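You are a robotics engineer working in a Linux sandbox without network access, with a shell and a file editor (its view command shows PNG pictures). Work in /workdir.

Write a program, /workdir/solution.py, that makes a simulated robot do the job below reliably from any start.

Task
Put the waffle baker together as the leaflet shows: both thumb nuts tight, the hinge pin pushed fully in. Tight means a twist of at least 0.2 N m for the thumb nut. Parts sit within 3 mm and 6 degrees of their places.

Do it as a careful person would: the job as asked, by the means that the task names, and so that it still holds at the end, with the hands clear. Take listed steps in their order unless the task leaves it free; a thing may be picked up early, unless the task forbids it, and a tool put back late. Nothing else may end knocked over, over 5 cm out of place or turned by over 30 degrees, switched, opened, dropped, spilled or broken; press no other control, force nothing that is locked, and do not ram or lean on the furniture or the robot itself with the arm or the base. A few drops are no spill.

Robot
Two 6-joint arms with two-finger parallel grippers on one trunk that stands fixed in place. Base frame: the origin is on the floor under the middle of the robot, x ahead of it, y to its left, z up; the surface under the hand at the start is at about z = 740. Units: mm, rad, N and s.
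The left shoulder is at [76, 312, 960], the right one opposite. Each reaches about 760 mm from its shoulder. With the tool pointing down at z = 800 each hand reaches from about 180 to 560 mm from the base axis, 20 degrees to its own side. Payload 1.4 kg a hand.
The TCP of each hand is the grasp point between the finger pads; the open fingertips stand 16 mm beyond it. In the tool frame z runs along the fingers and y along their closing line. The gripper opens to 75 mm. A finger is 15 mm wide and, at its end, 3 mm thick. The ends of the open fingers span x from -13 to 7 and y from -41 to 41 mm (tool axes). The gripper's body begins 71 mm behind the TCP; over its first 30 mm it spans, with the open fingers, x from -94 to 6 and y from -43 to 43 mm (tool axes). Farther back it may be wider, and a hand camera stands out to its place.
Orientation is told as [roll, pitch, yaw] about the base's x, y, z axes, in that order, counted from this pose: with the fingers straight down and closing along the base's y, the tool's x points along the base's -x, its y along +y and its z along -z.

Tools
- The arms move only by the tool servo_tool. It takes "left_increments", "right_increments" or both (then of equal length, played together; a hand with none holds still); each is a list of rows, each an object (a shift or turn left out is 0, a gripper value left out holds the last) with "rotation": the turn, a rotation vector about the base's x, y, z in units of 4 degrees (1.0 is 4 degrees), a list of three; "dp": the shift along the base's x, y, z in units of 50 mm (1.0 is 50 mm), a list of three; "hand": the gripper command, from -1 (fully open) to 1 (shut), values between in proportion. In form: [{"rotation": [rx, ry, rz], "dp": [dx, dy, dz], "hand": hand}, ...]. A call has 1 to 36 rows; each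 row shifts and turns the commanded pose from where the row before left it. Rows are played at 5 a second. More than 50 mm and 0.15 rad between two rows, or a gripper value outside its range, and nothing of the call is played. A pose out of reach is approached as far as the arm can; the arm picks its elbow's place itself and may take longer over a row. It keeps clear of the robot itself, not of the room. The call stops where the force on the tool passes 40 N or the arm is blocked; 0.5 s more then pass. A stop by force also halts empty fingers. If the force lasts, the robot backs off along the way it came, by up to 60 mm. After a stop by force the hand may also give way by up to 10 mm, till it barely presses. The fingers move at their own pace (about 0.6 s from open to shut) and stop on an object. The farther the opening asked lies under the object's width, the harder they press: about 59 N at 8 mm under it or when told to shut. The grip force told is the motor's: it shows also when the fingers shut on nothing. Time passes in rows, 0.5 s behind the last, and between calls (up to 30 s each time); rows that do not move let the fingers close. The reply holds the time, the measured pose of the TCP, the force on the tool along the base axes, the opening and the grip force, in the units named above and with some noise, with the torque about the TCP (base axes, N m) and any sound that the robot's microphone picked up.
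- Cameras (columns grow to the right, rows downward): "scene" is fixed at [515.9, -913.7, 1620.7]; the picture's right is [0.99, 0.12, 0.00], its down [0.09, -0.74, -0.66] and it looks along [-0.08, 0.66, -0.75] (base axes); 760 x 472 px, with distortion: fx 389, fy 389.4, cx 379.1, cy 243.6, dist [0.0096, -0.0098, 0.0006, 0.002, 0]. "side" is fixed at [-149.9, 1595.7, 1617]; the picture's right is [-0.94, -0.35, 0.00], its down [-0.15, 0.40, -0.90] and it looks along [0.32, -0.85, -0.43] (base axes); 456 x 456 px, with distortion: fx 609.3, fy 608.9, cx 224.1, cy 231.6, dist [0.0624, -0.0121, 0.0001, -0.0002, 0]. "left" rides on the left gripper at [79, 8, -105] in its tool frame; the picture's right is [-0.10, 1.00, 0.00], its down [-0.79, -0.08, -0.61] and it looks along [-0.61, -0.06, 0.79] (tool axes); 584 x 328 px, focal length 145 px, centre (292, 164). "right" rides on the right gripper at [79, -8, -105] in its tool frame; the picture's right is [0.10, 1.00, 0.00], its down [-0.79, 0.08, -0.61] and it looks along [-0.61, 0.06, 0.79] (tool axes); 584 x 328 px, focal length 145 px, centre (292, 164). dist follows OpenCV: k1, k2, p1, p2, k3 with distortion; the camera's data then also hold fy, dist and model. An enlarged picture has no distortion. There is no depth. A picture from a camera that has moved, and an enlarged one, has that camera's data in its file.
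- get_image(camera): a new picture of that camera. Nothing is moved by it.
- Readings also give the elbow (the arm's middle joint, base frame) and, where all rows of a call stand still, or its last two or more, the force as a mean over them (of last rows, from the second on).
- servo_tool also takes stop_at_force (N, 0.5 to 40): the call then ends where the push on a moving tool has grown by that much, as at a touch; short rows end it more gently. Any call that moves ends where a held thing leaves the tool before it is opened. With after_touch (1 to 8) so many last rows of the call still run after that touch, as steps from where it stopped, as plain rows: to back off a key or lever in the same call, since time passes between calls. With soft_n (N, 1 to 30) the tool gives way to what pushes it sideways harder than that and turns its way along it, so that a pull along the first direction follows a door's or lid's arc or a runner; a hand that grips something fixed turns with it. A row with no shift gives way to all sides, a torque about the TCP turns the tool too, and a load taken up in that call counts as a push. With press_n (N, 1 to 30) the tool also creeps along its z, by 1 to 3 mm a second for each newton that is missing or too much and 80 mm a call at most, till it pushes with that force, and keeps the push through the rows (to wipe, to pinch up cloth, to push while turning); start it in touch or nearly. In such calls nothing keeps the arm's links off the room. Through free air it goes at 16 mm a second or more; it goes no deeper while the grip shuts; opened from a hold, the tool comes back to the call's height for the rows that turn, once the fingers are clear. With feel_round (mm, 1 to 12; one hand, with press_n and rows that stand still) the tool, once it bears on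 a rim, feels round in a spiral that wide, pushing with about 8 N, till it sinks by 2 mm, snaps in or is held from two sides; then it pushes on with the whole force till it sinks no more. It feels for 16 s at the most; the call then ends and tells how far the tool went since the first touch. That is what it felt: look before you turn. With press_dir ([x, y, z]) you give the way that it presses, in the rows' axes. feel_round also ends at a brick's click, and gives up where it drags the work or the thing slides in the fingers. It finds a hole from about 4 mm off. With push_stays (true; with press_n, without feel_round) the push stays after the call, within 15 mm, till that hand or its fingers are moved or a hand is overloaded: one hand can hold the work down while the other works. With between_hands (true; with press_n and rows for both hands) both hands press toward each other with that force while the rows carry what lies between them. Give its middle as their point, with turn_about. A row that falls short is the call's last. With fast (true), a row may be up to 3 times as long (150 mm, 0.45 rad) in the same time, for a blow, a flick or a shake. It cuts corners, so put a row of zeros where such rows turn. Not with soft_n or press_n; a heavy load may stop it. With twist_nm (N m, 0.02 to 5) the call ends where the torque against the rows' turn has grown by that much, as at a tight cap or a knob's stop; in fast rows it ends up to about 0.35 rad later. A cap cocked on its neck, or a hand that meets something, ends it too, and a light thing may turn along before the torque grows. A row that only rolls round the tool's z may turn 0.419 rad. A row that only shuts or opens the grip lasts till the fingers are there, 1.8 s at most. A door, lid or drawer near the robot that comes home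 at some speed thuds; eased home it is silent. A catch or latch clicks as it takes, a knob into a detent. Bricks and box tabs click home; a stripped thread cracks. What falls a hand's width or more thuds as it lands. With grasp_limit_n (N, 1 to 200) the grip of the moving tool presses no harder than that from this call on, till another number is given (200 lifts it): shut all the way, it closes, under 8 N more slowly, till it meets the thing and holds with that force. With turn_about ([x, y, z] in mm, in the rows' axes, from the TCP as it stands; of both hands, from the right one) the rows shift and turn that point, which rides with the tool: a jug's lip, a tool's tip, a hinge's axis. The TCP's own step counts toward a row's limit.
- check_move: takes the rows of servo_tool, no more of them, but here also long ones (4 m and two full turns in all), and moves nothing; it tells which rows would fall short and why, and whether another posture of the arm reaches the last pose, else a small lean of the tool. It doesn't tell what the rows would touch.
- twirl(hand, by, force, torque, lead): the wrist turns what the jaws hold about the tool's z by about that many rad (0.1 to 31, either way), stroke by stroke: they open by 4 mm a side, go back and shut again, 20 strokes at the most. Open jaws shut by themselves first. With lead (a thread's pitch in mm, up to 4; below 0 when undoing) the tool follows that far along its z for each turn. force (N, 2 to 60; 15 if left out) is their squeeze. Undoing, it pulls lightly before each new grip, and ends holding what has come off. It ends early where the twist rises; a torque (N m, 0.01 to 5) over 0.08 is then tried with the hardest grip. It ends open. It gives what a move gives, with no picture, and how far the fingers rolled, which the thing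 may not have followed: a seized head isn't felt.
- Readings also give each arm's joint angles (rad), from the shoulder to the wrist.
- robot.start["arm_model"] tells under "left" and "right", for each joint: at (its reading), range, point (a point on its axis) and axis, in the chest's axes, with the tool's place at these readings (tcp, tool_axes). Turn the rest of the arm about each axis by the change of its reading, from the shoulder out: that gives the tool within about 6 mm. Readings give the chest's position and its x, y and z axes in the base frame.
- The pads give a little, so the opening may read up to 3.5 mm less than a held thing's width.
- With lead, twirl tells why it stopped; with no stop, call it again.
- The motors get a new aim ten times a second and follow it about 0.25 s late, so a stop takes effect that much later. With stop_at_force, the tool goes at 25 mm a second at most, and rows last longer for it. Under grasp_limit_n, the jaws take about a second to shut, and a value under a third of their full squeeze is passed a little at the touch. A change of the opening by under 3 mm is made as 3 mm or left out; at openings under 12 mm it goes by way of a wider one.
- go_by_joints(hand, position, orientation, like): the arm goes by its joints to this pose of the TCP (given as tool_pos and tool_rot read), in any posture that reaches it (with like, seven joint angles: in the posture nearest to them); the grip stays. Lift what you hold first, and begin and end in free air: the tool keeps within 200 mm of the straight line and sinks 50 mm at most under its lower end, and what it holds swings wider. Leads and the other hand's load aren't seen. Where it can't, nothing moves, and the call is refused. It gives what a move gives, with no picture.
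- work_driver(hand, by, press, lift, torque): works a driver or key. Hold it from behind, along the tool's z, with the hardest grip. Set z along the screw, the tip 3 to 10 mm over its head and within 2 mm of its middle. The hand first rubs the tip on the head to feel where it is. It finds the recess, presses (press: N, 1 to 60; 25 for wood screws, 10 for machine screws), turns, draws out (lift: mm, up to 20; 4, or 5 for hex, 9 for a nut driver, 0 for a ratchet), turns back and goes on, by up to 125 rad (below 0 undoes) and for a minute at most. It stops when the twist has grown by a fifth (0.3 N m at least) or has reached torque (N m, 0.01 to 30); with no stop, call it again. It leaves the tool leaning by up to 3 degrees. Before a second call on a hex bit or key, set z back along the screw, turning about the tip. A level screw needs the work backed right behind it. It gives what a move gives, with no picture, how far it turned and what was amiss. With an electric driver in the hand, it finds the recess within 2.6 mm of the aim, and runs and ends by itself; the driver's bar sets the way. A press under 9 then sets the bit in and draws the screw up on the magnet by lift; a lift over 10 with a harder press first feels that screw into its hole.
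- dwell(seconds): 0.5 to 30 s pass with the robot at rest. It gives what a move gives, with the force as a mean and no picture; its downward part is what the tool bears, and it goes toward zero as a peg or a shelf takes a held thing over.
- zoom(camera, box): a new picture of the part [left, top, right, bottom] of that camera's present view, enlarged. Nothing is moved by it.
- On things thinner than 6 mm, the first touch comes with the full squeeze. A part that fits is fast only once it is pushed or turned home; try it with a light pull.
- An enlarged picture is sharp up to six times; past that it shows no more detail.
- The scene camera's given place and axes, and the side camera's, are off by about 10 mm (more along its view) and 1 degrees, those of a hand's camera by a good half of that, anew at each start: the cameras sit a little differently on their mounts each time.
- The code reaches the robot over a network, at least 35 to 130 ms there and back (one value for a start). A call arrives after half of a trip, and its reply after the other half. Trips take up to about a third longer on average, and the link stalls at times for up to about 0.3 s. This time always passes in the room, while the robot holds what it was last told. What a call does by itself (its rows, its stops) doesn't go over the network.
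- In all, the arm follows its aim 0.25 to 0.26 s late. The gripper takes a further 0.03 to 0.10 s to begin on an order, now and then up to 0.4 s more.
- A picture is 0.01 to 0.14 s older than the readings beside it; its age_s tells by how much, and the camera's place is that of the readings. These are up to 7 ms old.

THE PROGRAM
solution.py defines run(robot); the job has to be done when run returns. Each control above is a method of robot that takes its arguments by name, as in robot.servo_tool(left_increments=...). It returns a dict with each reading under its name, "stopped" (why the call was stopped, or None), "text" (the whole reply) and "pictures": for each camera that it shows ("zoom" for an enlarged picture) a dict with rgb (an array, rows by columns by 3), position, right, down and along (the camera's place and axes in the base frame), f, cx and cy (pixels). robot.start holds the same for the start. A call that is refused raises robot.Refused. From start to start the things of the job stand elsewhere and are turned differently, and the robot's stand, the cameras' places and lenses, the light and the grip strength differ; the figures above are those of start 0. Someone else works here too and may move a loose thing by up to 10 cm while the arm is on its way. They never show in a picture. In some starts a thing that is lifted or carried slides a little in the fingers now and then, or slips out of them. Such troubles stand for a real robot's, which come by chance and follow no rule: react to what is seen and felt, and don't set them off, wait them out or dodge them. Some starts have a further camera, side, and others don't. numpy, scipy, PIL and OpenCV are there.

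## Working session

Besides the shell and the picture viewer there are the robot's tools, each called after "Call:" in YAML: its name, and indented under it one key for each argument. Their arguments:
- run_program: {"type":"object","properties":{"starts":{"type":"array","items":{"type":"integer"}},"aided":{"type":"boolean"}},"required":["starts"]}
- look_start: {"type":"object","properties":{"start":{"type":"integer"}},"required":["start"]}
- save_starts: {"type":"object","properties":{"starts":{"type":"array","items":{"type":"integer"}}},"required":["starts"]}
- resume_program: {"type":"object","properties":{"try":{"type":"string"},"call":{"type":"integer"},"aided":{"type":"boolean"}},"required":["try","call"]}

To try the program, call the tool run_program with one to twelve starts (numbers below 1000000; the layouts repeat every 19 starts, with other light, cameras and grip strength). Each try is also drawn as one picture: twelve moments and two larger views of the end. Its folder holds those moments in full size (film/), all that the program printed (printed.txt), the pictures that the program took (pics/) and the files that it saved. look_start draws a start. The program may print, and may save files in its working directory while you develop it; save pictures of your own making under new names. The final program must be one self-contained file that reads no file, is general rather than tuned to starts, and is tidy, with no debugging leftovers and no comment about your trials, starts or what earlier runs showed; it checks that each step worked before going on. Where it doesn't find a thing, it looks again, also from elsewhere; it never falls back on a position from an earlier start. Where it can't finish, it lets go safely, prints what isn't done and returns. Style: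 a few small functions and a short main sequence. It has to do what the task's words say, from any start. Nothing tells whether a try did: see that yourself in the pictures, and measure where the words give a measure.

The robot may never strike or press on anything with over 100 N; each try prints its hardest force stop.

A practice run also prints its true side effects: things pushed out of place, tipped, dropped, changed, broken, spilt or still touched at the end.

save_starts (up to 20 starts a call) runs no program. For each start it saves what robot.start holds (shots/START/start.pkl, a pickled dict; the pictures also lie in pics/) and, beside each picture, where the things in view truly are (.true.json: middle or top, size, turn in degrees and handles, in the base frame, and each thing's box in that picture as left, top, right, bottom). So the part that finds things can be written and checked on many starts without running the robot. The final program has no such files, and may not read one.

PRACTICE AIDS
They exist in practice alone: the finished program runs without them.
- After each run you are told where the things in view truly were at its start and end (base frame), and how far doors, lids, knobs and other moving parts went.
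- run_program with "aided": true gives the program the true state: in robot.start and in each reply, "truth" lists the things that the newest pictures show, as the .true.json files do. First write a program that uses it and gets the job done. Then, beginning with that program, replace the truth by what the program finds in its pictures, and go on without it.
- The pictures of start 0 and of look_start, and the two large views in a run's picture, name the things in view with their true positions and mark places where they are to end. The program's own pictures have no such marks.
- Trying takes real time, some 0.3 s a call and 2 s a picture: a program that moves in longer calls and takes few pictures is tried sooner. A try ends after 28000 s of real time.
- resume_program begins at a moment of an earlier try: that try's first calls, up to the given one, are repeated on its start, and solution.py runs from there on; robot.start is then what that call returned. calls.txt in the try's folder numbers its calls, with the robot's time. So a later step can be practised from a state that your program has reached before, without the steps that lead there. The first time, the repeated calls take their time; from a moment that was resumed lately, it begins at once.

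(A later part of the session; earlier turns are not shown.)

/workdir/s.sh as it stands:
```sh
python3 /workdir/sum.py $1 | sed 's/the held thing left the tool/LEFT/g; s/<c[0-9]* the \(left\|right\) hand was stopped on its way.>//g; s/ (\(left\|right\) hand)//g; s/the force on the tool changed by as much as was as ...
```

Call:
run_program:
  starts: [50,33,34,40,44,47,29,30,31,39]
  aided: true

```text
start 50: the program ran to its end; ended at 948 s after 547 calls; force stops 0; side effects: none; picture: runs/031_start50/film.png
truly, at the start (base frame, mm): waffle baker base middle [517.0, 33.0, 784.0], turned -95.0 degrees; drip ring middle [555.0, 295.0, 750.0], turned -91.0 degrees; waffle grid middle [551.0, -504.0, 749.0], turned 137.0 degrees; waffle baker lid middle [570.0, -242.0, 770.0], turned -72.0 degrees; hinge pin middle [588.0, 604.0, 748.0], turned -82.0 degrees; thumb nut middle [338.0, 481.0, 749.0], turned -119.0 degrees; thumb nut middle [317.0, 211.0, 749.0], turned -132.0 degrees; small parts board middle [547.0, 515.0, 748.0], turned -96.0 degrees; letter l tile middle [462.0, -692.0, 775.0], turned -89.0 degrees; letter f tile middle [532.0, -691.0, 775.0], turned -89.0 degrees; letter l tile middle [463.0, -748.0, 775.0], turned -89.0 degrees
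truly, at the end (base frame, mm): waffle baker base middle [517.0, 33.0, 784.0], turned -95.0 degrees; drip ring middle [533.0, 31.0, 772.0], turned -96.0 degrees; waffle grid middle [533.0, 32.0, 799.0], turned -95.0 degrees; waffle baker lid middle [549.0, 30.0, 833.0], turned -94.0 degrees; hinge pin middle [629.0, 13.0, 817.0], turned -95.0 degrees; thumb nut middle [542.0, 131.0, 809.0], turned -125.0 degrees; thumb nut middle [525.0, -68.0, 809.0], turned 167.0 degrees; small parts board middle [547.0, 515.0, 748.0], turned -96.0 degrees; letter l tile middle [462.0, -692.0, 775.0], turned -89.0 degrees; letter f tile middle [532.0, -691.0, 775.0], turned -89.0 degrees; letter l tile middle [463.0, -748.0, 775.0], turned -89.0 degrees; letter h tile middle [533.0, -747.0, 775.0], turned -89.0 degrees
Mishap: the nut is not where it was.
Mishap: the left hand was stopped on its way.
The waffle baker is together.

start 33: the program ran to its end; ended at 1406 s after 1000 calls; force stops 0; side effects: none; picture: runs/031_start33/film.png
truly, at the start (base frame, mm): waffle baker base middle [578.0, 28.0, 784.0], turned -84.0 degrees; drip ring middle [589.0, 276.0, 750.0], turned -179.0 degrees; waffle grid middle [527.0, -441.0, 749.0], turned -13.0 degrees; waffle baker lid middle [511.0, -210.0, 770.0], turned -95.0 degrees; hinge pin middle [369.0, 399.0, 747.0], turned 165.0 degrees; thumb nut middle [367.0, 321.0, 749.0], turned 180.0 degrees; thumb nut middle [240.0, 462.0, 749.0], turned 169.0 degrees; small parts board middle [464.0, 459.0, 748.0], turned -86.0 degrees; letter l tile middle [511.0, -695.0, 775.0], turned -86.0 degrees; letter f tile middle [581.0, -691.0, 775.0], turned -86.0 degrees; letter l tile middle [515.0, -751.0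, 775.0], turned -86.0 degrees
truly, at the end (base frame, mm): waffle baker base middle [578.0, 28.0, 784.0], turned -84.0 degrees; drip ring middle [593.0, 30.0, 772.0], turned 173.0 degrees; waffle grid middle [595.0, 31.0, 799.0], turned 96.0 degrees; waffle baker lid middle [610.0, 33.0, 833.0], turned -84.0 degrees; hinge pin middle [692.0, 31.0, 817.0], turned -84.0 degrees; thumb nut middle [605.0, -69.0, 809.0], turned 146.0 degrees; thumb nut middle [583.0, 130.0, 809.0], turned 23.0 degrees; small parts board middle [464.0, 459.0, 748.0], turned -86.0 degrees; letter l tile middle [511.0, -695.0, 775.0], turned -86.0 degrees
Mishap: the lid has not gone in.
Mishap: the pin has not gone in.
Mishap: the pin has not gone in.
The waffle baker is together.

start 34: the program ran to its end; ended at 895 s after 502 calls; force stops 0; side effects: none; picture: runs/031_start34/film.png
truly, at the start (base frame, mm): waffle baker base middle [590.0, -26.0, 784.0], turned -87.0 degrees; drip ring middle [534.0, 213.0, 750.0], turned -92.0 degrees; waffle grid middle [428.0, -488.0, 749.0], turned -126.0 degrees; waffle baker lid middle [563.0, -266.0, 770.0], turned -93.0 degrees; hinge pin middle [539.0, 347.0, 747.0], turned -137.0 degrees; thumb nut middle [651.0, 504.0, 749.0], turned -135.0 degrees; thumb nut middle [410.0, 34.0, 749.0], turned 138.0 degrees; small parts board middle [450.0, 403.0, 748.0], turned -91.0 degrees; letter l tile middle [458.0, -747.0, 775.0], turned -92.0 degrees; letter l tile middle [457.0, -803.0, 775.0], turned -92.0 degrees; letter f tile middle [528.0, -749.0, 775.0], turned -92.0 degrees
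truly, at the end (base frame, mm): waffle baker base middle [590.0, -26.0, 784.0], turned -87.0 degrees; drip ring middle [608.0, -25.0, 772.0], turned -149.0 degrees; waffle grid middle [606.0, -25.0, 799.0], turned -86.0 degrees; waffle baker lid middle [624.0, -24.0, 833.0], turned -86.0 degrees; hinge pin middle [704.0, -29.0, 817.0], turned -87.0 degrees; thumb nut middle [600.0, 75.0, 809.0], turned 173.0 degrees; thumb nut middle [612.0, -125.0, 809.0], turned 137.0 degrees; small parts board middle [450.0, 403.0, 748.0], turned -91.0 degrees; letter l tile middle [458.0, -747.0, 775.0], turned -92.0 degrees
Mishap: the lid does not sit.
The waffle baker is together.

start 40: the program ran to its end; ended at 954 s after 549 calls; force stops 0; side effects: none; picture: runs/031_start40/film.png
truly, at the start (base frame, mm): waffle baker base middle [501.0, 75.0, 784.0], turned -89.0 degrees; drip ring middle [471.0, 313.0, 750.0], turned -89.0 degrees; waffle grid middle [665.0, -379.0, 749.0], turned 93.0 degrees; waffle baker lid middle [547.0, -153.0, 770.0], turned -93.0 degrees; hinge pin middle [430.0, 504.0, 755.0], turned -82.0 degrees; thumb nut middle [199.0, 314.0, 749.0], turned -15.0 degrees; thumb nut middle [594.0, 228.0, 749.0], turned -3.0 degrees; small parts board middle [449.0, 503.0, 748.0], turned -98.0 degrees
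truly, at the end (base frame, mm): waffle baker base middle [501.0, 76.0, 784.0], turned -89.0 degrees; drip ring middle [517.0, 76.0, 772.0], turned -148.0 degrees; waffle grid middle [518.0, 77.0, 799.0], turned 91.0 degrees; waffle baker lid middle [534.0, 77.0, 833.0], turned -89.0 degrees; hinge pin middle [614.0, 68.0, 817.0], turned -90.0 degrees; thumb nut middle [514.0, 176.0, 809.0], turned 25.0 degrees; thumb nut middle [519.0, -24.0, 809.0], turned -28.0 degrees; small parts board middle [449.0, 503.0, 748.0], turned -98.0 degrees; letter l tile middle [438.0, -650.0, 775.0], turned -89.0 degrees; letter f tile middle [508.0, -649.0, 775.0], turned -89.0 degrees; letter l tile middle [439.0, -706.0, 775.0], turned -89.0 degrees; letter h tile middle [509.0, -705.0, 775.0], turned -89.0 degrees; letter a tile middle [578.0, -647.0, 775.0], turned -89.0 degrees; letter m tile middle [440.0, -762.0, 775.0], turned -89.0 degrees; tile holder middle [509.0, -705.0, 749.0], turned -89.0 degrees; letter e tile middle [579.0, -703.0, 775.0], turned -89.0 degrees
Mishap: the nut has slipped.
Mishap: the lid does not sit.
The waffle baker is together.

start 44: the program ran to its end; ended at 884 s after 519 calls; force stops 0; side effects: none; picture: runs/031_start44/film.png
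truly, at the start (base frame, mm): waffle baker base middle [521.0, -85.0, 784.0], turned -94.0 degrees; drip ring middle [487.0, 142.0, 750.0], turned -93.0 degrees; waffle grid middle [421.0, -554.0, 749.0], turned 160.0 degrees; waffle baker lid middle [437.0, -314.0, 770.0], turned 89.0 degrees; hinge pin middle [407.0, 357.0, 747.0], turned -102.0 degrees; thumb nut middle [283.0, 258.0, 749.0], turned 17.0 degrees; thumb nut middle [580.0, 275.0, 749.0], turned -72.0 degrees; small parts board middle [473.0, 337.0, 748.0], turned -93.0 degrees
truly, at the end (base frame, mm): waffle baker base middle [521.0, -85.0, 784.0], turned -94.0 degrees; drip ring middle [536.0, -87.0, 772.0], turned -102.0 degrees; waffle grid middle [537.0, -86.0, 799.0], turned -94.0 degrees; waffle baker lid middle [553.0, -87.0, 833.0], turned -94.0 degrees; hinge pin middle [632.0, -103.0, 817.0], turned -95.0 degrees; thumb nut middle [529.0, -186.0, 809.0], turned -99.0 degrees; thumb nut middle [544.0, 14.0, 809.0], turned -160.0 degrees; small parts board middle [473.0, 337.0, 748.0], turned -93.0 degrees; letter l tile middle [380.0, -815.0, 775.0], turned -93.0 degrees
Mishap: the right hand was stopped on its way.
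The waffle baker is together.

start 47: the program ran to its end; ended at 892 s after 527 calls; force stops 0; side effects: none; picture: runs/031_start47/film.png
truly, at the start (base frame, mm): waffle baker base middle [507.0, -142.0, 784.0], turned -105.0 degrees; drip ring middle [511.0, 97.0, 750.0], turned -96.0 degrees; waffle grid middle [504.0, -613.0, 749.0], turned 171.0 degrees; waffle baker lid middle [418.0, -377.0, 770.0], turned -92.0 degrees; hinge pin middle [517.0, 337.0, 747.0], turned -34.0 degrees; thumb nut middle [649.0, 171.0, 749.0], turned -88.0 degrees; thumb nut middle [274.0, 53.0, 749.0], turned -130.0 degrees; small parts board middle [433.0, 320.0, 748.0], turned -91.0 degrees; letter l tile middle [353.0, -853.0, 775.0], turned -96.0 degrees
truly, at the end (base frame, mm): waffle baker base middle [507.0, -142.0, 784.0], turned -105.0 degrees; drip ring middle [522.0, -146.0, 772.0], turned -112.0 degrees; waffle grid middle [523.0, -146.0, 799.0], turned -105.0 degrees; waffle baker lid middle [538.0, -150.0, 833.0], turned -105.0 degrees; hinge pin middle [613.0, -181.0, 817.0], turned -105.0 degrees; thumb nut middle [547.0, -50.0, 809.0], turned -112.0 degrees; thumb nut middle [497.0, -243.0, 809.0], turned 135.0 degrees; small parts board middle [433.0, 320.0, 748.0], turned -91.0 degrees
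Mishap: the ring is not where it was.
The waffle baker is together.

start 29: the program ran to its end; ended at 859 s after 481 calls; force stops 0; side effects: none; picture: runs/031_start29/film.png
truly, at the start (base frame, mm): waffle baker base middle [490.0, -80.0, 784.0], turned -94.0 degrees; drip ring middle [492.0, 148.0, 750.0], turned -96.0 degrees; waffle grid middle [384.0, -556.0, 749.0], turned -29.0 degrees; waffle baker lid middle [461.0, -330.0, 770.0], turned -79.0 degrees; hinge pin middle [401.0, 420.0, 753.0], turned 11.0 degrees; thumb nut middle [289.0, 97.0, 749.0], turned 177.0 degrees; thumb nut middle [644.0, 124.0, 749.0], turned -162.0 degrees; small parts board middle [432.0, 360.0, 748.0], turned -106.0 degrees; letter l tile middle [347.0, -787.0, 775.0], turned -95.0 degrees; letter f tile middle [417.0, -793.0, 775.0], turned -95.0 degrees; letter l tile middle [342.0, -843.0, 775.0], turned -95.0 degrees; letter a tile middle [487.0, -800.0, 775.0], turned -95.0 degrees; letter h tile middle [412.0, -849.0, 775.0], turned -95.0 degrees
truly, at the end (base frame, mm): waffle baker base middle [490.0, -80.0, 784.0], turned -94.0 degrees; drip ring middle [506.0, -82.0, 772.0], turned -71.0 degrees; waffle grid middle [506.0, -81.0, 799.0], turned 86.0 degrees; waffle baker lid middle [522.0, -83.0, 833.0], turned -94.0 degrees; hinge pin middle [602.0, -98.0, 817.0], turned -94.0 degrees; thumb nut middle [498.0, -181.0, 809.0], turned 120.0 degrees; thumb nut middle [513.0, 19.0, 809.0], turned 164.0 degrees; small parts board middle [432.0, 360.0, 748.0], turned -106.0 degrees; letter l tile middle [347.0, -787.0, 775.0], turned -95.0 degrees; letter f tile middle [417.0, -793.0, 775.0], turned -95.0 degrees
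The waffle baker is together.

start 30: the program ran to its end; ended at 1020 s after 582 calls; force stops 0; side effects: none; picture: runs/031_start30/film.png
truly, at the start (base frame, mm): waffle baker base middle [503.0, 35.0, 784.0], turned -89.0 degrees; drip ring middle [421.0, 274.0, 750.0], turned -78.0 degrees; waffle grid middle [452.0, -448.0, 749.0], turned 72.0 degrees; waffle baker lid middle [486.0, -211.0, 770.0], turned -88.0 degrees; hinge pin middle [266.0, 541.0, 747.0], turned -42.0 degrees; thumb nut middle [363.0, 554.0, 757.0], turned -105.0 degrees; thumb nut middle [624.0, 502.0, 749.0], turned -80.0 degrees; small parts board middle [358.0, 488.0, 748.0], turned -84.0 degrees; letter l tile middle [443.0, -675.0, 775.0], turned -89.0 degrees; letter f tile middle [513.0, -674.0, 775.0], turned -89.0 degrees; letter l tile middle [443.0, -731.0, 775.0], turned -89.0 degrees; letter h tile middle [513.0, -730.0, 775.0], turned -89.0 degrees; letter a tile middle [583.0, -673.0, 775.0], turned -89.0 degrees; tile holder middle [513.0, -730.0, 749.0], turned -89.0 degrees; letter m tile middle [444.0, -787.0, 775.0], turned -89.0 degrees
truly, at the end (base frame, mm): waffle baker base middle [503.0, 35.0, 784.0], turned -89.0 degrees; drip ring middle [520.0, 36.0, 772.0], turned 159.0 degrees; waffle grid middle [520.0, 35.0, 799.0], turned 91.0 degrees; waffle baker lid middle [536.0, 36.0, 833.0], turned -89.0 degrees; hinge pin middle [617.0, 27.0, 817.0], turned -89.0 degrees; thumb nut middle [517.0, 135.0, 809.0], turned -92.0 degrees; thumb nut middle [521.0, -65.0, 809.0], turned -150.0 degrees; small parts board middle [358.0, 488.0, 748.0], turned -84.0 degrees; letter l tile middle [443.0, -675.0, 775.0], turned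 -89.0 degrees; letter f tile middle [513.0, -674.0, 775.0], turned -89.0 degrees; letter l tile middle [443.0, -731.0, 775.0], turned -89.0 degrees; letter h tile middle [513.0, -730.0, 775.0], turned -89.0 degrees; letter a tile middle [583.0, -673.0, 775.0], turned -89.0 degrees
Mishap: the left hand was stopped on its way.
Mishap: the right hand was stopped on its way.
Mishap: the right hand was stopped on its way.
Mishap: the pin is not where it was.
The waffle baker is together.

start 31: the program ran to its end; ended at 852 s after 480 calls; force stops 0; side effects: none; picture: runs/031_start31/film.png
truly, at the start (base frame, mm): waffle baker base middle [517.0, 33.0, 784.0], turned -95.0 degrees; drip ring middle [555.0, 295.0, 750.0], turned -91.0 degrees; waffle grid middle [551.0, -504.0, 749.0], turned 137.0 degrees; waffle baker lid middle [570.0, -242.0, 770.0], turned -72.0 degrees; hinge pin middle [587.0, 604.0, 748.0], turned -82.0 degrees; thumb nut middle [338.0, 482.0, 749.0], turned -119.0 degrees; thumb nut middle [317.0, 212.0, 749.0], turned -132.0 degrees; small parts board middle [547.0, 515.0, 748.0], turned -96.0 degrees
truly, at the end (base frame, mm): waffle baker base middle [517.0, 33.0, 784.0], turned -95.0 degrees; drip ring middle [534.0, 32.0, 772.0], turned -97.0 degrees; waffle grid middle [534.0, 33.0, 799.0], turned -95.0 degrees; waffle baker lid middle [550.0, 31.0, 833.0], turned -95.0 degrees; hinge pin middle [630.0, 13.0, 817.0], turned -95.0 degrees; thumb nut middle [542.0, 131.0, 809.0], turned -136.0 degrees; thumb nut middle [525.0, -68.0, 809.0], turned 162.0 degrees; small parts board middle [547.0, 515.0, 748.0], turned -96.0 degrees; letter l tile middle [462.0, -692.0, 775.0], turned -89.0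 degrees; letter f tile middle [532.0, -691.0, 775.0], turned -89.0 degrees; letter l tile middle [463.0, -748.0, 775.0], turned -89.0 degrees; letter h tile middle [533.0, -747.0, 775.0], turned -89.0 degrees
The waffle baker is together.

start 39: the program ran to its end; ended at 986 s after 561 calls; force stops 0; side effects: none; picture: runs/031_start39/film.png
truly, at the start (base frame, mm): waffle baker base middle [562.0, 92.0, 784.0], turned -84.0 degrees; drip ring middle [468.0, 320.0, 750.0], turned -81.0 degrees; waffle grid middle [576.0, -355.0, 749.0], turned 23.0 degrees; waffle baker lid middle [521.0, -133.0, 770.0], turned 91.0 degrees; hinge pin middle [534.0, 486.0, 747.0], turned 115.0 degrees; thumb nut middle [451.0, 492.0, 757.0], turned -172.0 degrees; thumb nut middle [299.0, 570.0, 749.0], turned 100.0 degrees; small parts board middle [401.0, 502.0, 748.0], turned -86.0 degrees; letter l tile middle [493.0, -645.0, 775.0], turned -86.0 degrees; letter f tile middle [563.0, -639.0, 775.0], turned -86.0 degrees; letter l tile middle [498.0, -701.0, 775.0], turned -86.0 degrees; letter h tile middle [567.0, -695.0, 775.0], turned -86.0 degrees
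truly, at the end (base frame, mm): waffle baker base middle [562.0, 92.0, 784.0], turned -84.0 degrees; drip ring middle [578.0, 94.0, 772.0], turned -31.0 degrees; waffle grid middle [577.0, 95.0, 799.0], turned 96.0 degrees; waffle baker lid middle [594.0, 96.0, 833.0], turned -84.0 degrees; hinge pin middle [676.0, 95.0, 817.0], turned -84.0 degrees; thumb nut middle [589.0, -5.0, 809.0], turned 154.0 degrees; thumb nut middle [567.0, 194.0, 809.0], turned 55.0 degrees; small parts board middle [400.0, 502.0, 748.0], turned -86.0 degrees; letter l tile middle [493.0, -645.0, 775.0], turned -86.0 degrees; letter f tile middle [563.0, -639.0, 775.0], turned -86.0 degrees; letter l tile middle [498.0, -701.0, 775.0], turned -86.0 degrees; letter h tile middle [567.0, -695.0, 775.0], turned -86.0 degrees; letter a tile middle [633.0, -634.0, 775.0], turned -86.0 degrees; letter m tile middle [502.0, -756.0, 775.0], turned -86.0 degrees; tile holder middle [567.0, -695.0, 749.0], turned -86.0 degrees
Mishap: the fingers have missed the grid.
The waffle baker is together.
```

```bash
cd /workdir; cp -r src dev/src_run031; ./s.sh 031 | sed 's/<c[0-9]* SHORT[^>]*>/S/g; s/ screw//g; s/ s([^)]*)//g; s/ d-\?0\.[0-9]//g' | cut -c1-700
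```

```text
031_start29: | c40 RING l i12 p2 | c97 GRID r i10 p-0 | c146 NUT l i7 p0 l21 t18 | c238 NUT r i12 p2 r21 t18 | c345 LID r i11 p0 | c398 PIN l | c419 PIN r i10 d1.0 p4 h(-0.1,0.1) <c480 together.> [c481 cpu104 real1183 pics213 clk859]
031_start30: | c42 RING l <c55 row 4: LEFT>  | c64 RING l i11 p1 | c116 GRID r <c129 row 4: LEFT>  | c139 GRID r <c149 row 6: LEFT>  | c159 GRID r i12 p-3 | c215 NUT l i8 p-1 l21 t18 | c310 NUT l i9 p1 r21 t18 | c408 LID r i21 p2 | c490 PIN l <c493 the pin is not where it was.> | c502 PIN l | c523 PIN r i9 p2 h(0.5,0.1) <c581 together.> [c582 cpu141 real1305 pics252 clk1020]
031_start31: | c44 RING l i9 p1 | c90 GRID r i12 p-5 | c148 NUT l i10 p1 l20 t19 | c250 NUT r i9 p-0 r20 t19 | c348 LID r i10 p-8 | c399 PIN l | c420 PIN r i10 p3 h(0.4,0.0) <c479 together.> [c480 cpu106 real1178 pics211 clk852]
031_start33: | c41 RING l i9 p2 | c89 GRID r i13 p-7 | c148 NUT l i11 p1 l20 t19 | c250 NUT l | c270 NUT r i6 p-0 r16 t23 | c368 LID r i40 d19.0 p6 <c506 the lid has not gone in.> | c522 LID l i12 p-8 | c580 PIN l | c599 PIN r i40 d33.1 p19 <c737 the pin has not gone in.> | c756 PIN r i40 d53.2 p15 <c895 the pin has not gone in.> | c910 PIN r i20 p6 h(1.0,0.0) <c999 together.> [c1000 cpu234 real1860 pics513 clk1406]
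031_start34: | c49 RING l i10 p-1 | c98 GRID r i11 p-6 | c151 NUT l i7 p1 l17 t22 | c251 NUT r i6 p-1 r17 t22 | c346 LID r i15 p-5 <c410 the lid does not sit.> | c416 PIN l | c436 PIN r i11 p3 h(0.1,0.1) <c501 together.> [c502 cpu110 real1232 pics218 clk894]
031_start39: | c34 RING l i11 p1 | c86 GRID r <c96 the fingers have missed the grid.> | c106 GRID r | c125 GRID l i10 p-5 | c175 NUT l i12 p-0 l20 t19 | c283 NUT l | c299 NUT r i11 p-0 r17 t22 | c408 LID r | c425 LID l i11 p-3 | c478 PIN l | c495 PIN r i12 p1 h(0.5,0.1) <c560 together.> [c561 cpu119 real1288 pics241 clk986]
031_start40: | c46 RING l i11 p2 | c97 GRID r i10 p-5 | c148 NUT l | c167 NUT l i10 p0 l21 t18 | c267 NUT l <c277 row 3: LEFT> <c277 the nut has slipped.> | c286 NUT l i12 p0 r20 t19 | c394 LID r i15 p2 <c457 the lid does not sit.> | c463 PIN l | c483 PIN r i11 p5 h(0.5,0.1) <c548 together.> [c549 cpu130 real1289 pics242 clk954]
031_start44: | c38 RING r i10 p1 | c86 GRID r i8 p-2 | c128 NUT l i12 p1 l20 t19 | c234 NUT r i14 p-1 r20 t19 | c345 LID r <c358 row 6: LEFT>  | c367 LID r | c386 LID r i10 p-6 | c435 PIN l | c457 PIN r i11 p4 h(0.3,0.2) <c518 together.> [c519 cpu109 real1198 pics229 clk884]
031_start47: | c49 RING r <c52 the ring is not where it was.> | c62 RING r i11 p1 | c117 GRID r i10 p-2 | c169 NUT l i13 p1 r21 t18 | c279 NUT r i15 p2 r21 t18 | c393 LID r i9 p-2 | c440 PIN l | c460 PIN r i12 p2 h(0.4,0.1) <c526 together.> [c527 cpu113 real1196 pics238 clk892]
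031_start50: | c43 RING l i11 p1 | c93 GRID r i11 p-4 | c144 NUT l <c147 the nut is not where it was.> | c156 NUT l <c169 row 4: LEFT>  | c178 NUT l i18 p1 l21 t18 | c300 NUT r i10 p-0 r20 t19 | c403 LID r i13 p-9 | c461 PIN l | c481 PIN r i11 p2 h(0.2,0.1) <c546 together.> [c547 cpu142 real1253 pics249 clk948]
```

```bash
cd /workdir && wc -l src/*.py && cat build.sh
```

```text
   79 src/00_geometry.py
   47 src/10_kinematics.py
  189 src/20_shapes.py
  155 src/30_vision.py
   87 src/40_belief.py
  126 src/50_arm.py
  128 src/60_looking.py
   92 src/70_planning.py
   78 src/75_finding.py
  125 src/80_routes.py
  144 src/85_handling.py
   87 src/88_screwing.py
   71 src/90_main.py
 1408 total
#!/bin/sh
# ./build.sh            -> final program (say lines stripped);  ./build.sh dev/tN.py -> with debug hooks and a test main
cd /workdir
if [ -z "$1" ]; then cat src/*.py | grep -v '^ *say(' > solution.py; else cat src/*.py dev/debug.py "$@" > solution.py; fi
python3 -m py_compile solution.py && wc -l solution.py
```

```bash
cd /workdir && cat src/85_handling.py src/88_screwing.py src/90_main.py
```

```text
# ---------------------------------------------------------------- handling the parts

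def tool_for(part, place):
    """Where the hand must be for the part that it holds to be at this place."""
    return place @ inv(part.pose) @ part.holder.pose


def gripped(arm, grasps):
    return max(grasps.thickness - 4, EMPTY) < arm.width < grasps.thickness + 3


def misfit(bench, part, seat):
    """How far the part has yet to go along its way in, and how far its marks are out of line."""
    errors = apply(inv(bench.base.pose) @ part.pose, seat.marks) - [apply(goal, seat.marks) for goal in seat.goals]
    return -(errors @ seat.way).mean(), norm(np.cross(errors, seat.way), axis=-1).max(1).min()


def sits(bench, part, seat):
    distance, miss = misfit(bench, part, seat)
    say('SITS', part.name, distance, miss)
    return distance < seat.slack and miss < 4 + 0.1 * seat.slack


def lift(bench, arm, part, seat):
    """Lifts the held part; one that is in its seat is first drawn out of it."""
    distance, miss = misfit(bench, part, seat)
    if distance < seat.depth and miss < 12:
        arm.glide(arm.pose, shift(*bench.base.pose[:3, :3] @ seat.way * (distance - seat.depth - 8)) @ arm.pose, pace=6)
    arm.glide(shift(z=25) @ arm.commanded)


def check_hold(bench, arm, part):
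    if arm.width < EMPTY or not look(bench, arm, part):
        raise Trouble(f'the {part.name} has slipped')


def take(bench, arm, part, grasps, grasp):
    closing = (part.pose @ grasp)[:3, 1]
    up = unit(Z - closing[2] * closing)
    park(bench, arm.other)
    travel(bench, arm, shift(*45 * up) @ part.pose @ grasp, grasps.opening)
    for height in (24, 20):
        if not look(bench, arm, part):
            raise Trouble(f'the {part.name} is not where it was')
        arm.settle(shift(*height * up) @ part.pose @ grasp)
    arm.nudge(gap(arm.pose, part.pose @ grasp), pace=5, stop_at_force=20)
    say('DOWN', e6(inv(part.pose @ grasp) @ arm.pose), arm.force)
    arm.grip(0)
    say('GRIP', arm.width, e6(inv(part.pose @ grasp) @ arm.pose), arm.force)
    if not gripped(arm, grasps):
        raise Trouble(f'the fingers have missed the {part.name}')
    part.expect(part.pose, doubt(2, 3), arm)


def release(bench, arm, holder=None):
    """Takes the load off the fingers, opens them a little and draws them back."""
    arm.play([arm.pose, arm.width + (4.5 if arm.width < 6 else 11)])
    part = bench.load(arm)
    if part:
        part.expect(part.pose, doubt(2, 2), holder)
    arm.glide(shift(z=25) @ arm.commanded @ shift(z=-5), shift(z=45) @ arm.commanded @ shift(z=-15))


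def put_down(bench, arm, part, place):
    travel(bench, arm, tool_for(part, shift(z=25) @ place))
    look(bench, arm, part)
    arm.settle(tool_for(part, shift(z=10) @ place), within=1.5)
    arm.nudge(gap(arm.pose, tool_for(part, shift(z=-3) @ place)), pace=4, stop_at_force=20)
    release(bench, arm)
    lay(bench, part, part.pose)
    look(bench, arm, part)


def post_observer(bench, arm, part, seat, goal):
    """Brings the free hand's camera to the seat, and takes stock of the baker with both cameras."""
    points = np.concatenate([apply(bench.base.pose @ seat.before(out) @ goal, seat.marks) for out in (0, seat.depth + 5)])
    busy = [tool_for(part, shift(z=up) @ bench.base.pose @ goal) for up in (0, 50)]
    travel(bench, arm.other, vantage(bench, arm.other, points, 290, 0, 55 if part.name == 'nut' else 35, busy), width=0)
    for mounted in bench.baker(part):
        mounted.loosen(doubt((0.7, 0.7, 0.1), (0.05, 0.05, 0.4)))
    if not any([look(bench, eye, *bench.baker(part)) for eye in (arm, arm.other)]):
        raise Trouble('the base is not where it was')


def watch(bench, arm, part):
    """Sees from two sides how the part stands to the baker. Tells whether it was seen."""
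    frame = np.r_[part.frame(18), [part.pose[:3, 3] - 34 * Z]]
    for wider in (1, 4):
        part.loosen(wider * doubt(0.4, 0.4))
        if any([part in look(bench, eye, *bench.baker(part), part, at=frame) for eye in (arm, arm.other)]):
            return True
    return False


def insert(bench, arm, part, seat, goal):
    """Steers the part into its seat by sight, step by step, and backs off where it catches."""
    way = bench.base.pose[:3, :3] @ seat.way
    for count in range(40):
        seen = watch(bench, arm, part)
        distance, miss = misfit(bench, part, seat)
        if arm.width < EMPTY or not (seen or distance < seat.slack):
            break
        pressed, inside = gap(arm.pose, arm.commanded)[:3] @ way, distance < seat.depth - 1.2
        say('INS', count, 'd', distance, 'miss', miss, 'pressed', pressed, arm.force)
        astray = inside and miss > seat.play + 3.5
        if not astray and distance < (seat.slack if pressed > 20 or arm.stops else 1.5 if pressed > 2 else 0.5):
            return
        if astray or pressed > (25 if part.name == 'pin' else 7):
            wanted = seat.depth + 3
        elif inside:
            wanted = max(distance - min(seat.depth / 3, 14), -2)
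            goal = goal @ turn(Z, seat.wiggle * (-1) ** count)
        elif miss > seat.play * (1 + count / 30):
            wanted = np.clip(distance - 0.5, seat.depth + 1, seat.depth + 3 + min(miss, 8))
        else:
            wanted = min(distance - 2.5, seat.depth + 3)
        step = gap(arm.pose, tool_for(part, bench.base.pose @ seat.before(distance) @ goal))
        arm.nudge(0.7 * step + np.r_[(distance - wanted) * way, 0, 0, 0], pace=20 if inside and seat.wiggle else 4)
    lift(bench, arm, part, seat)
    raise Trouble(f'the {part.name} has not gone in')


def carry(bench, part, seat):
    """Takes the part to its seat, or to a stop on the table on the way there."""
    route = part.route = Route(bench, part, seat)
    arm = route.arm
    say('ROUTE', part.name, arm.side, e6(route.grasp @ DOWN))
    take(bench, arm, part, route.grasps, route.grasp)
    lift(bench, arm, part, seat)
    check_hold(bench, arm, part)
    say('HELD', arm.width, e6(inv(part.pose) @ arm.pose @ inv(route.grasp)))
    goal, stop = route.next_place()
    if goal is None:
        say('STAGE', e6(stop))
        return put_down(bench, arm, part, stop)
    travel(bench, arm, tool_for(part, bench.base.pose @ seat.before(seat.depth + 18) @ goal))
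    check_hold(bench, arm, part)
    post_observer(bench, arm, part, seat, goal)
    insert(bench, arm, part, seat, goal)
    release(bench, arm, bench.base)
    if not (watch(bench, arm, part) and sits(bench, part, seat)):
        raise Trouble(f'the {part.name} does not sit')


# ---------------------------------------------------------------- making the nuts and the pin fast

PITCH, NUT_DOWN = 1.0, 60.2


def nut_height(bench, nut):
    return (inv(bench.base.pose) @ nut.pose)[2, 3]


def widest_stroke(bench, nut, seat):
    """The arm that can turn the nut farthest at one go, and its poses through that turn with the nut right down."""
    centre, found = bench.base.pose @ shift(*seat.goals[0][:2, 3], NUT_DOWN + 13), []
    for arm, lean in itertools.product(bench.arms, range(0, 51, 5)):
        tools = np.array([centre @ turn(Z, degrees * DEG) @ pinch(lean, 8) for degrees in range(168, -170, -7)])
        good = strain(bench, arm, np.array([tools, shift(z=8) @ tools]), nut, 38).max(0) < 0.8
        for ok, run in itertools.groupby(range(len(tools)), good.__getitem__):
            run = list(run)
            spare = max(len(run) - 20, 0) // 2
            found.append((ok * (min(len(run), 20) - lean / 12), arm, tools[run[spare:len(run) - spare]]))
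    merit, arm, tools = max(found, key=lambda entry: entry[0])
    if merit <= 0:
        raise Trouble('there is no room to turn the nut')
    return arm, tools


def tighten(bench, nut, seat):
    """Turns the nut down, stroke by stroke, until it stands against a twist well over the one asked for."""
    arm, tools = widest_stroke(bench, nut, seat)
    say('STROKE', arm.side, len(tools), e6(tools[0] @ DOWN))
    park(bench, arm.other)
    travel(bench, arm, shift(z=30) @ tools[len(tools) // 2], width=38)
    look(bench, arm, *bench.baker())
    arm.glide(shift(z=nut_height(bench, nut) - NUT_DOWN) @ tools[len(tools) // 2], pace=6)
    advance, height, stops = PITCH * 7 * (len(tools) - 1) / 360, nut_height(bench, nut) - NUT_DOWN, 0
    for count in range(int(9 / advance) + 4):
        stroke = list(shift(z=max(height - advance / 2, 0)) @ tools)
        now = np.argmin([norm(gap(arm.pose, tool)[3:]) for tool in stroke])
        if arm.play([38, *stroke[now::-1], 0]) or not gripped(arm, GRASPS['nut'][0]):
            raise Trouble('the fingers have missed the nut')
        stopped = arm.play(stroke[1:], twist_nm=0.5 if stops == 2 else 0.3)
        say('TURN', count, height, stopped, gap(stroke[0], arm.pose)[5] / DEG, arm.width, arm.torque * 100)
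        if stops == 2 and height < 1.2:
            return release(bench, arm)
        stops = (stops + 1) % 3 if stopped and 'torque' in (arm.reply['stopped'] or '') else 0
        height -= advance
        if stopped or count % 3 == 2:
            nut.loosen(doubt((0.1, 0.1, 1), 0.1))
            look(bench, arm, *bench.baker(), at=around(nut.pose[:3, 3], 30))
            height = nut_height(bench, nut) - NUT_DOWN
    release(bench, arm)
    raise Trouble('the nut is not tight')


def head_gap(bench, pin, seat):
    """Looks across the pin, as squarely as it can be seen, at the gap between its head and the post."""
    head = pin.pose[:3, 3]
    for arm, aslant in ((bench.nearest_arm(head), 5), (bench.right, 25), (bench.right, 55)):
        face(bench, arm, head, 280, aslant + (heading(bench.base.pose) - np.arctan2(*(head - arm.root)[1::-1])) / DEG)
        if pin in look(bench, arm, *bench.baker(), at=pin.frame(30)):
            say('HOME', *misfit(bench, pin, seat))
            return misfit(bench, pin, seat)[0]
    return np.inf


def push_home(bench, pin, seat):
    """Pushes on the pin's head with the shut fingertips, ever harder, until it is seen to lie against the post."""
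    head_end = bench.base.pose @ seat.goals @ shift(-10.8)
    tools = np.concatenate([head_end @ turn(Y, -lean * DEG) @ DOWN @ shift(*-FINGER[4]) for lean in (45, 40, 35, 30)])
    costs = np.array([strain(bench, arm, tools, pin, 0) + 0.3 * abs(tools[:, 2, 1]) for arm in bench.arms])
    arm, tool = bench.arms[costs.min(1).argmin()], tools[costs.min(0).argmin()]
    way = bench.base.pose[:3, :3] @ seat.way
    for beyond in (12, 22, 32):
        out = max(misfit(bench, pin, seat)[0], 0)
        behind = shift(*-(out + 20) * way) @ tool
        park(bench, arm.other)
        travel(bench, arm, shift(z=40) @ behind, width=0)
        look(bench, arm, *bench.baker(), at=pin.frame(30))
        arm.settle(behind)
        arm.nudge(gap(behind, shift(*beyond * way) @ tool), pace=4)
        say('PUSHED', e6(inv(head_end[0]) @ arm.pose @ shift(*FINGER[4])), arm.force)
        arm.glide(behind, shift(z=70) @ behind)
        pin.expect(bench.base.pose @ seat.before(out / 2) @ seat.goals[0], doubt((out / 2 + 3, 0.2, 0.2), 0.3), bench.base)
        if head_gap(bench, pin, seat) < 0.8 + beyond / 25:
            return
    raise Trouble('the pin is not fully in')


# ---------------------------------------------------------------- the job

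def let_go(bench):
    """Puts down what is still held, and draws both hands back."""
    for arm in sorted(bench.arms, key=lambda arm: bench.load(arm) is not None):
        part = bench.load(arm)
        if part and arm.width > EMPTY and arm.stops < 2:
            put_down(bench, arm, part, part.route.next_place()[1])
        elif part or arm.pose[2, 3] < TABLE + 120:
            release(bench, arm)
        park(bench, arm)


def take_stock(bench, part, seat):
    """Finds out anew where the base and the part are."""
    if not look_again(bench, bench.base, doubt((40, 40, 0), (0, 0, 5))):
        raise Trouble('the base is not to be seen')
    last = part.pose if part.known else bench.base.pose
    goal = min(bench.base.pose @ seat.goals, key=lambda goal: norm(gap(goal, last)[3:]))
    if part.known and norm(gap(goal, last)[:2]) < 70:
        for guess in (last, goal):
            part.expect(guess, doubt(2, 2), bench.base)
            if look_again(bench, part, doubt(12, 8)):
                part.expect(part.pose, doubt(1, 1), bench.base if sits(bench, part, seat) else None)
                return
    part.anchor = part.holder = None
    survey(bench, [part], last[:3, 3])


def install(bench, part, seat, fasten=None):
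    """Works on one part until it sits and is fast. After a mishap it takes stock and goes on from there."""
    in_doubt = False
    for _ in range(14):
        try:
            if in_doubt or not part.known:
                let_go(bench)
                take_stock(bench, part, seat)
                in_doubt = False
            if not part.known:
                break
            if part.holder is bench.base:
                return fasten and fasten(bench, part, seat)
            carry(bench, part, seat)
        except (Trouble, bench.robot.Refused) as trouble:
            print(f'Mishap: {trouble}.')
            in_doubt, part.mishaps = True, part.mishaps + 1
    raise Trouble(f'the {part.name} could not be ' + ('fitted' if part.known else 'found'))


def run(robot):
    bench = Bench(robot)
    left_to_do = ['drip ring', 'grid', 'left thumb nut', 'right thumb nut', 'lid', 'hinge pin']
    try:
        for arm in bench.arms:
            park(bench, arm)
            calibrate(bench, arm)
        find_all(bench)
        for step in ((bench.ring, RING_SEAT), (bench.grid, GRID_SEAT), *zip(bench.nuts, NUT_SEATS, [tighten] * 2),
                     (bench.lid, LID_SEAT), (bench.pin, PIN_SEAT, push_home)):
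            install(bench, *step)
            say('DONE', left_to_do[0])
            left_to_do.pop(0)
        print('The waffle baker is together.')
    except (Trouble, robot.Refused) as trouble:
        print(f'Giving up, as {trouble}. Not done: {", ".join(left_to_do)}.')
    try:
        let_go(bench)
    except (Trouble, robot.Refused) as trouble:
        print(f'The hands may not be clear: {trouble}.')
```

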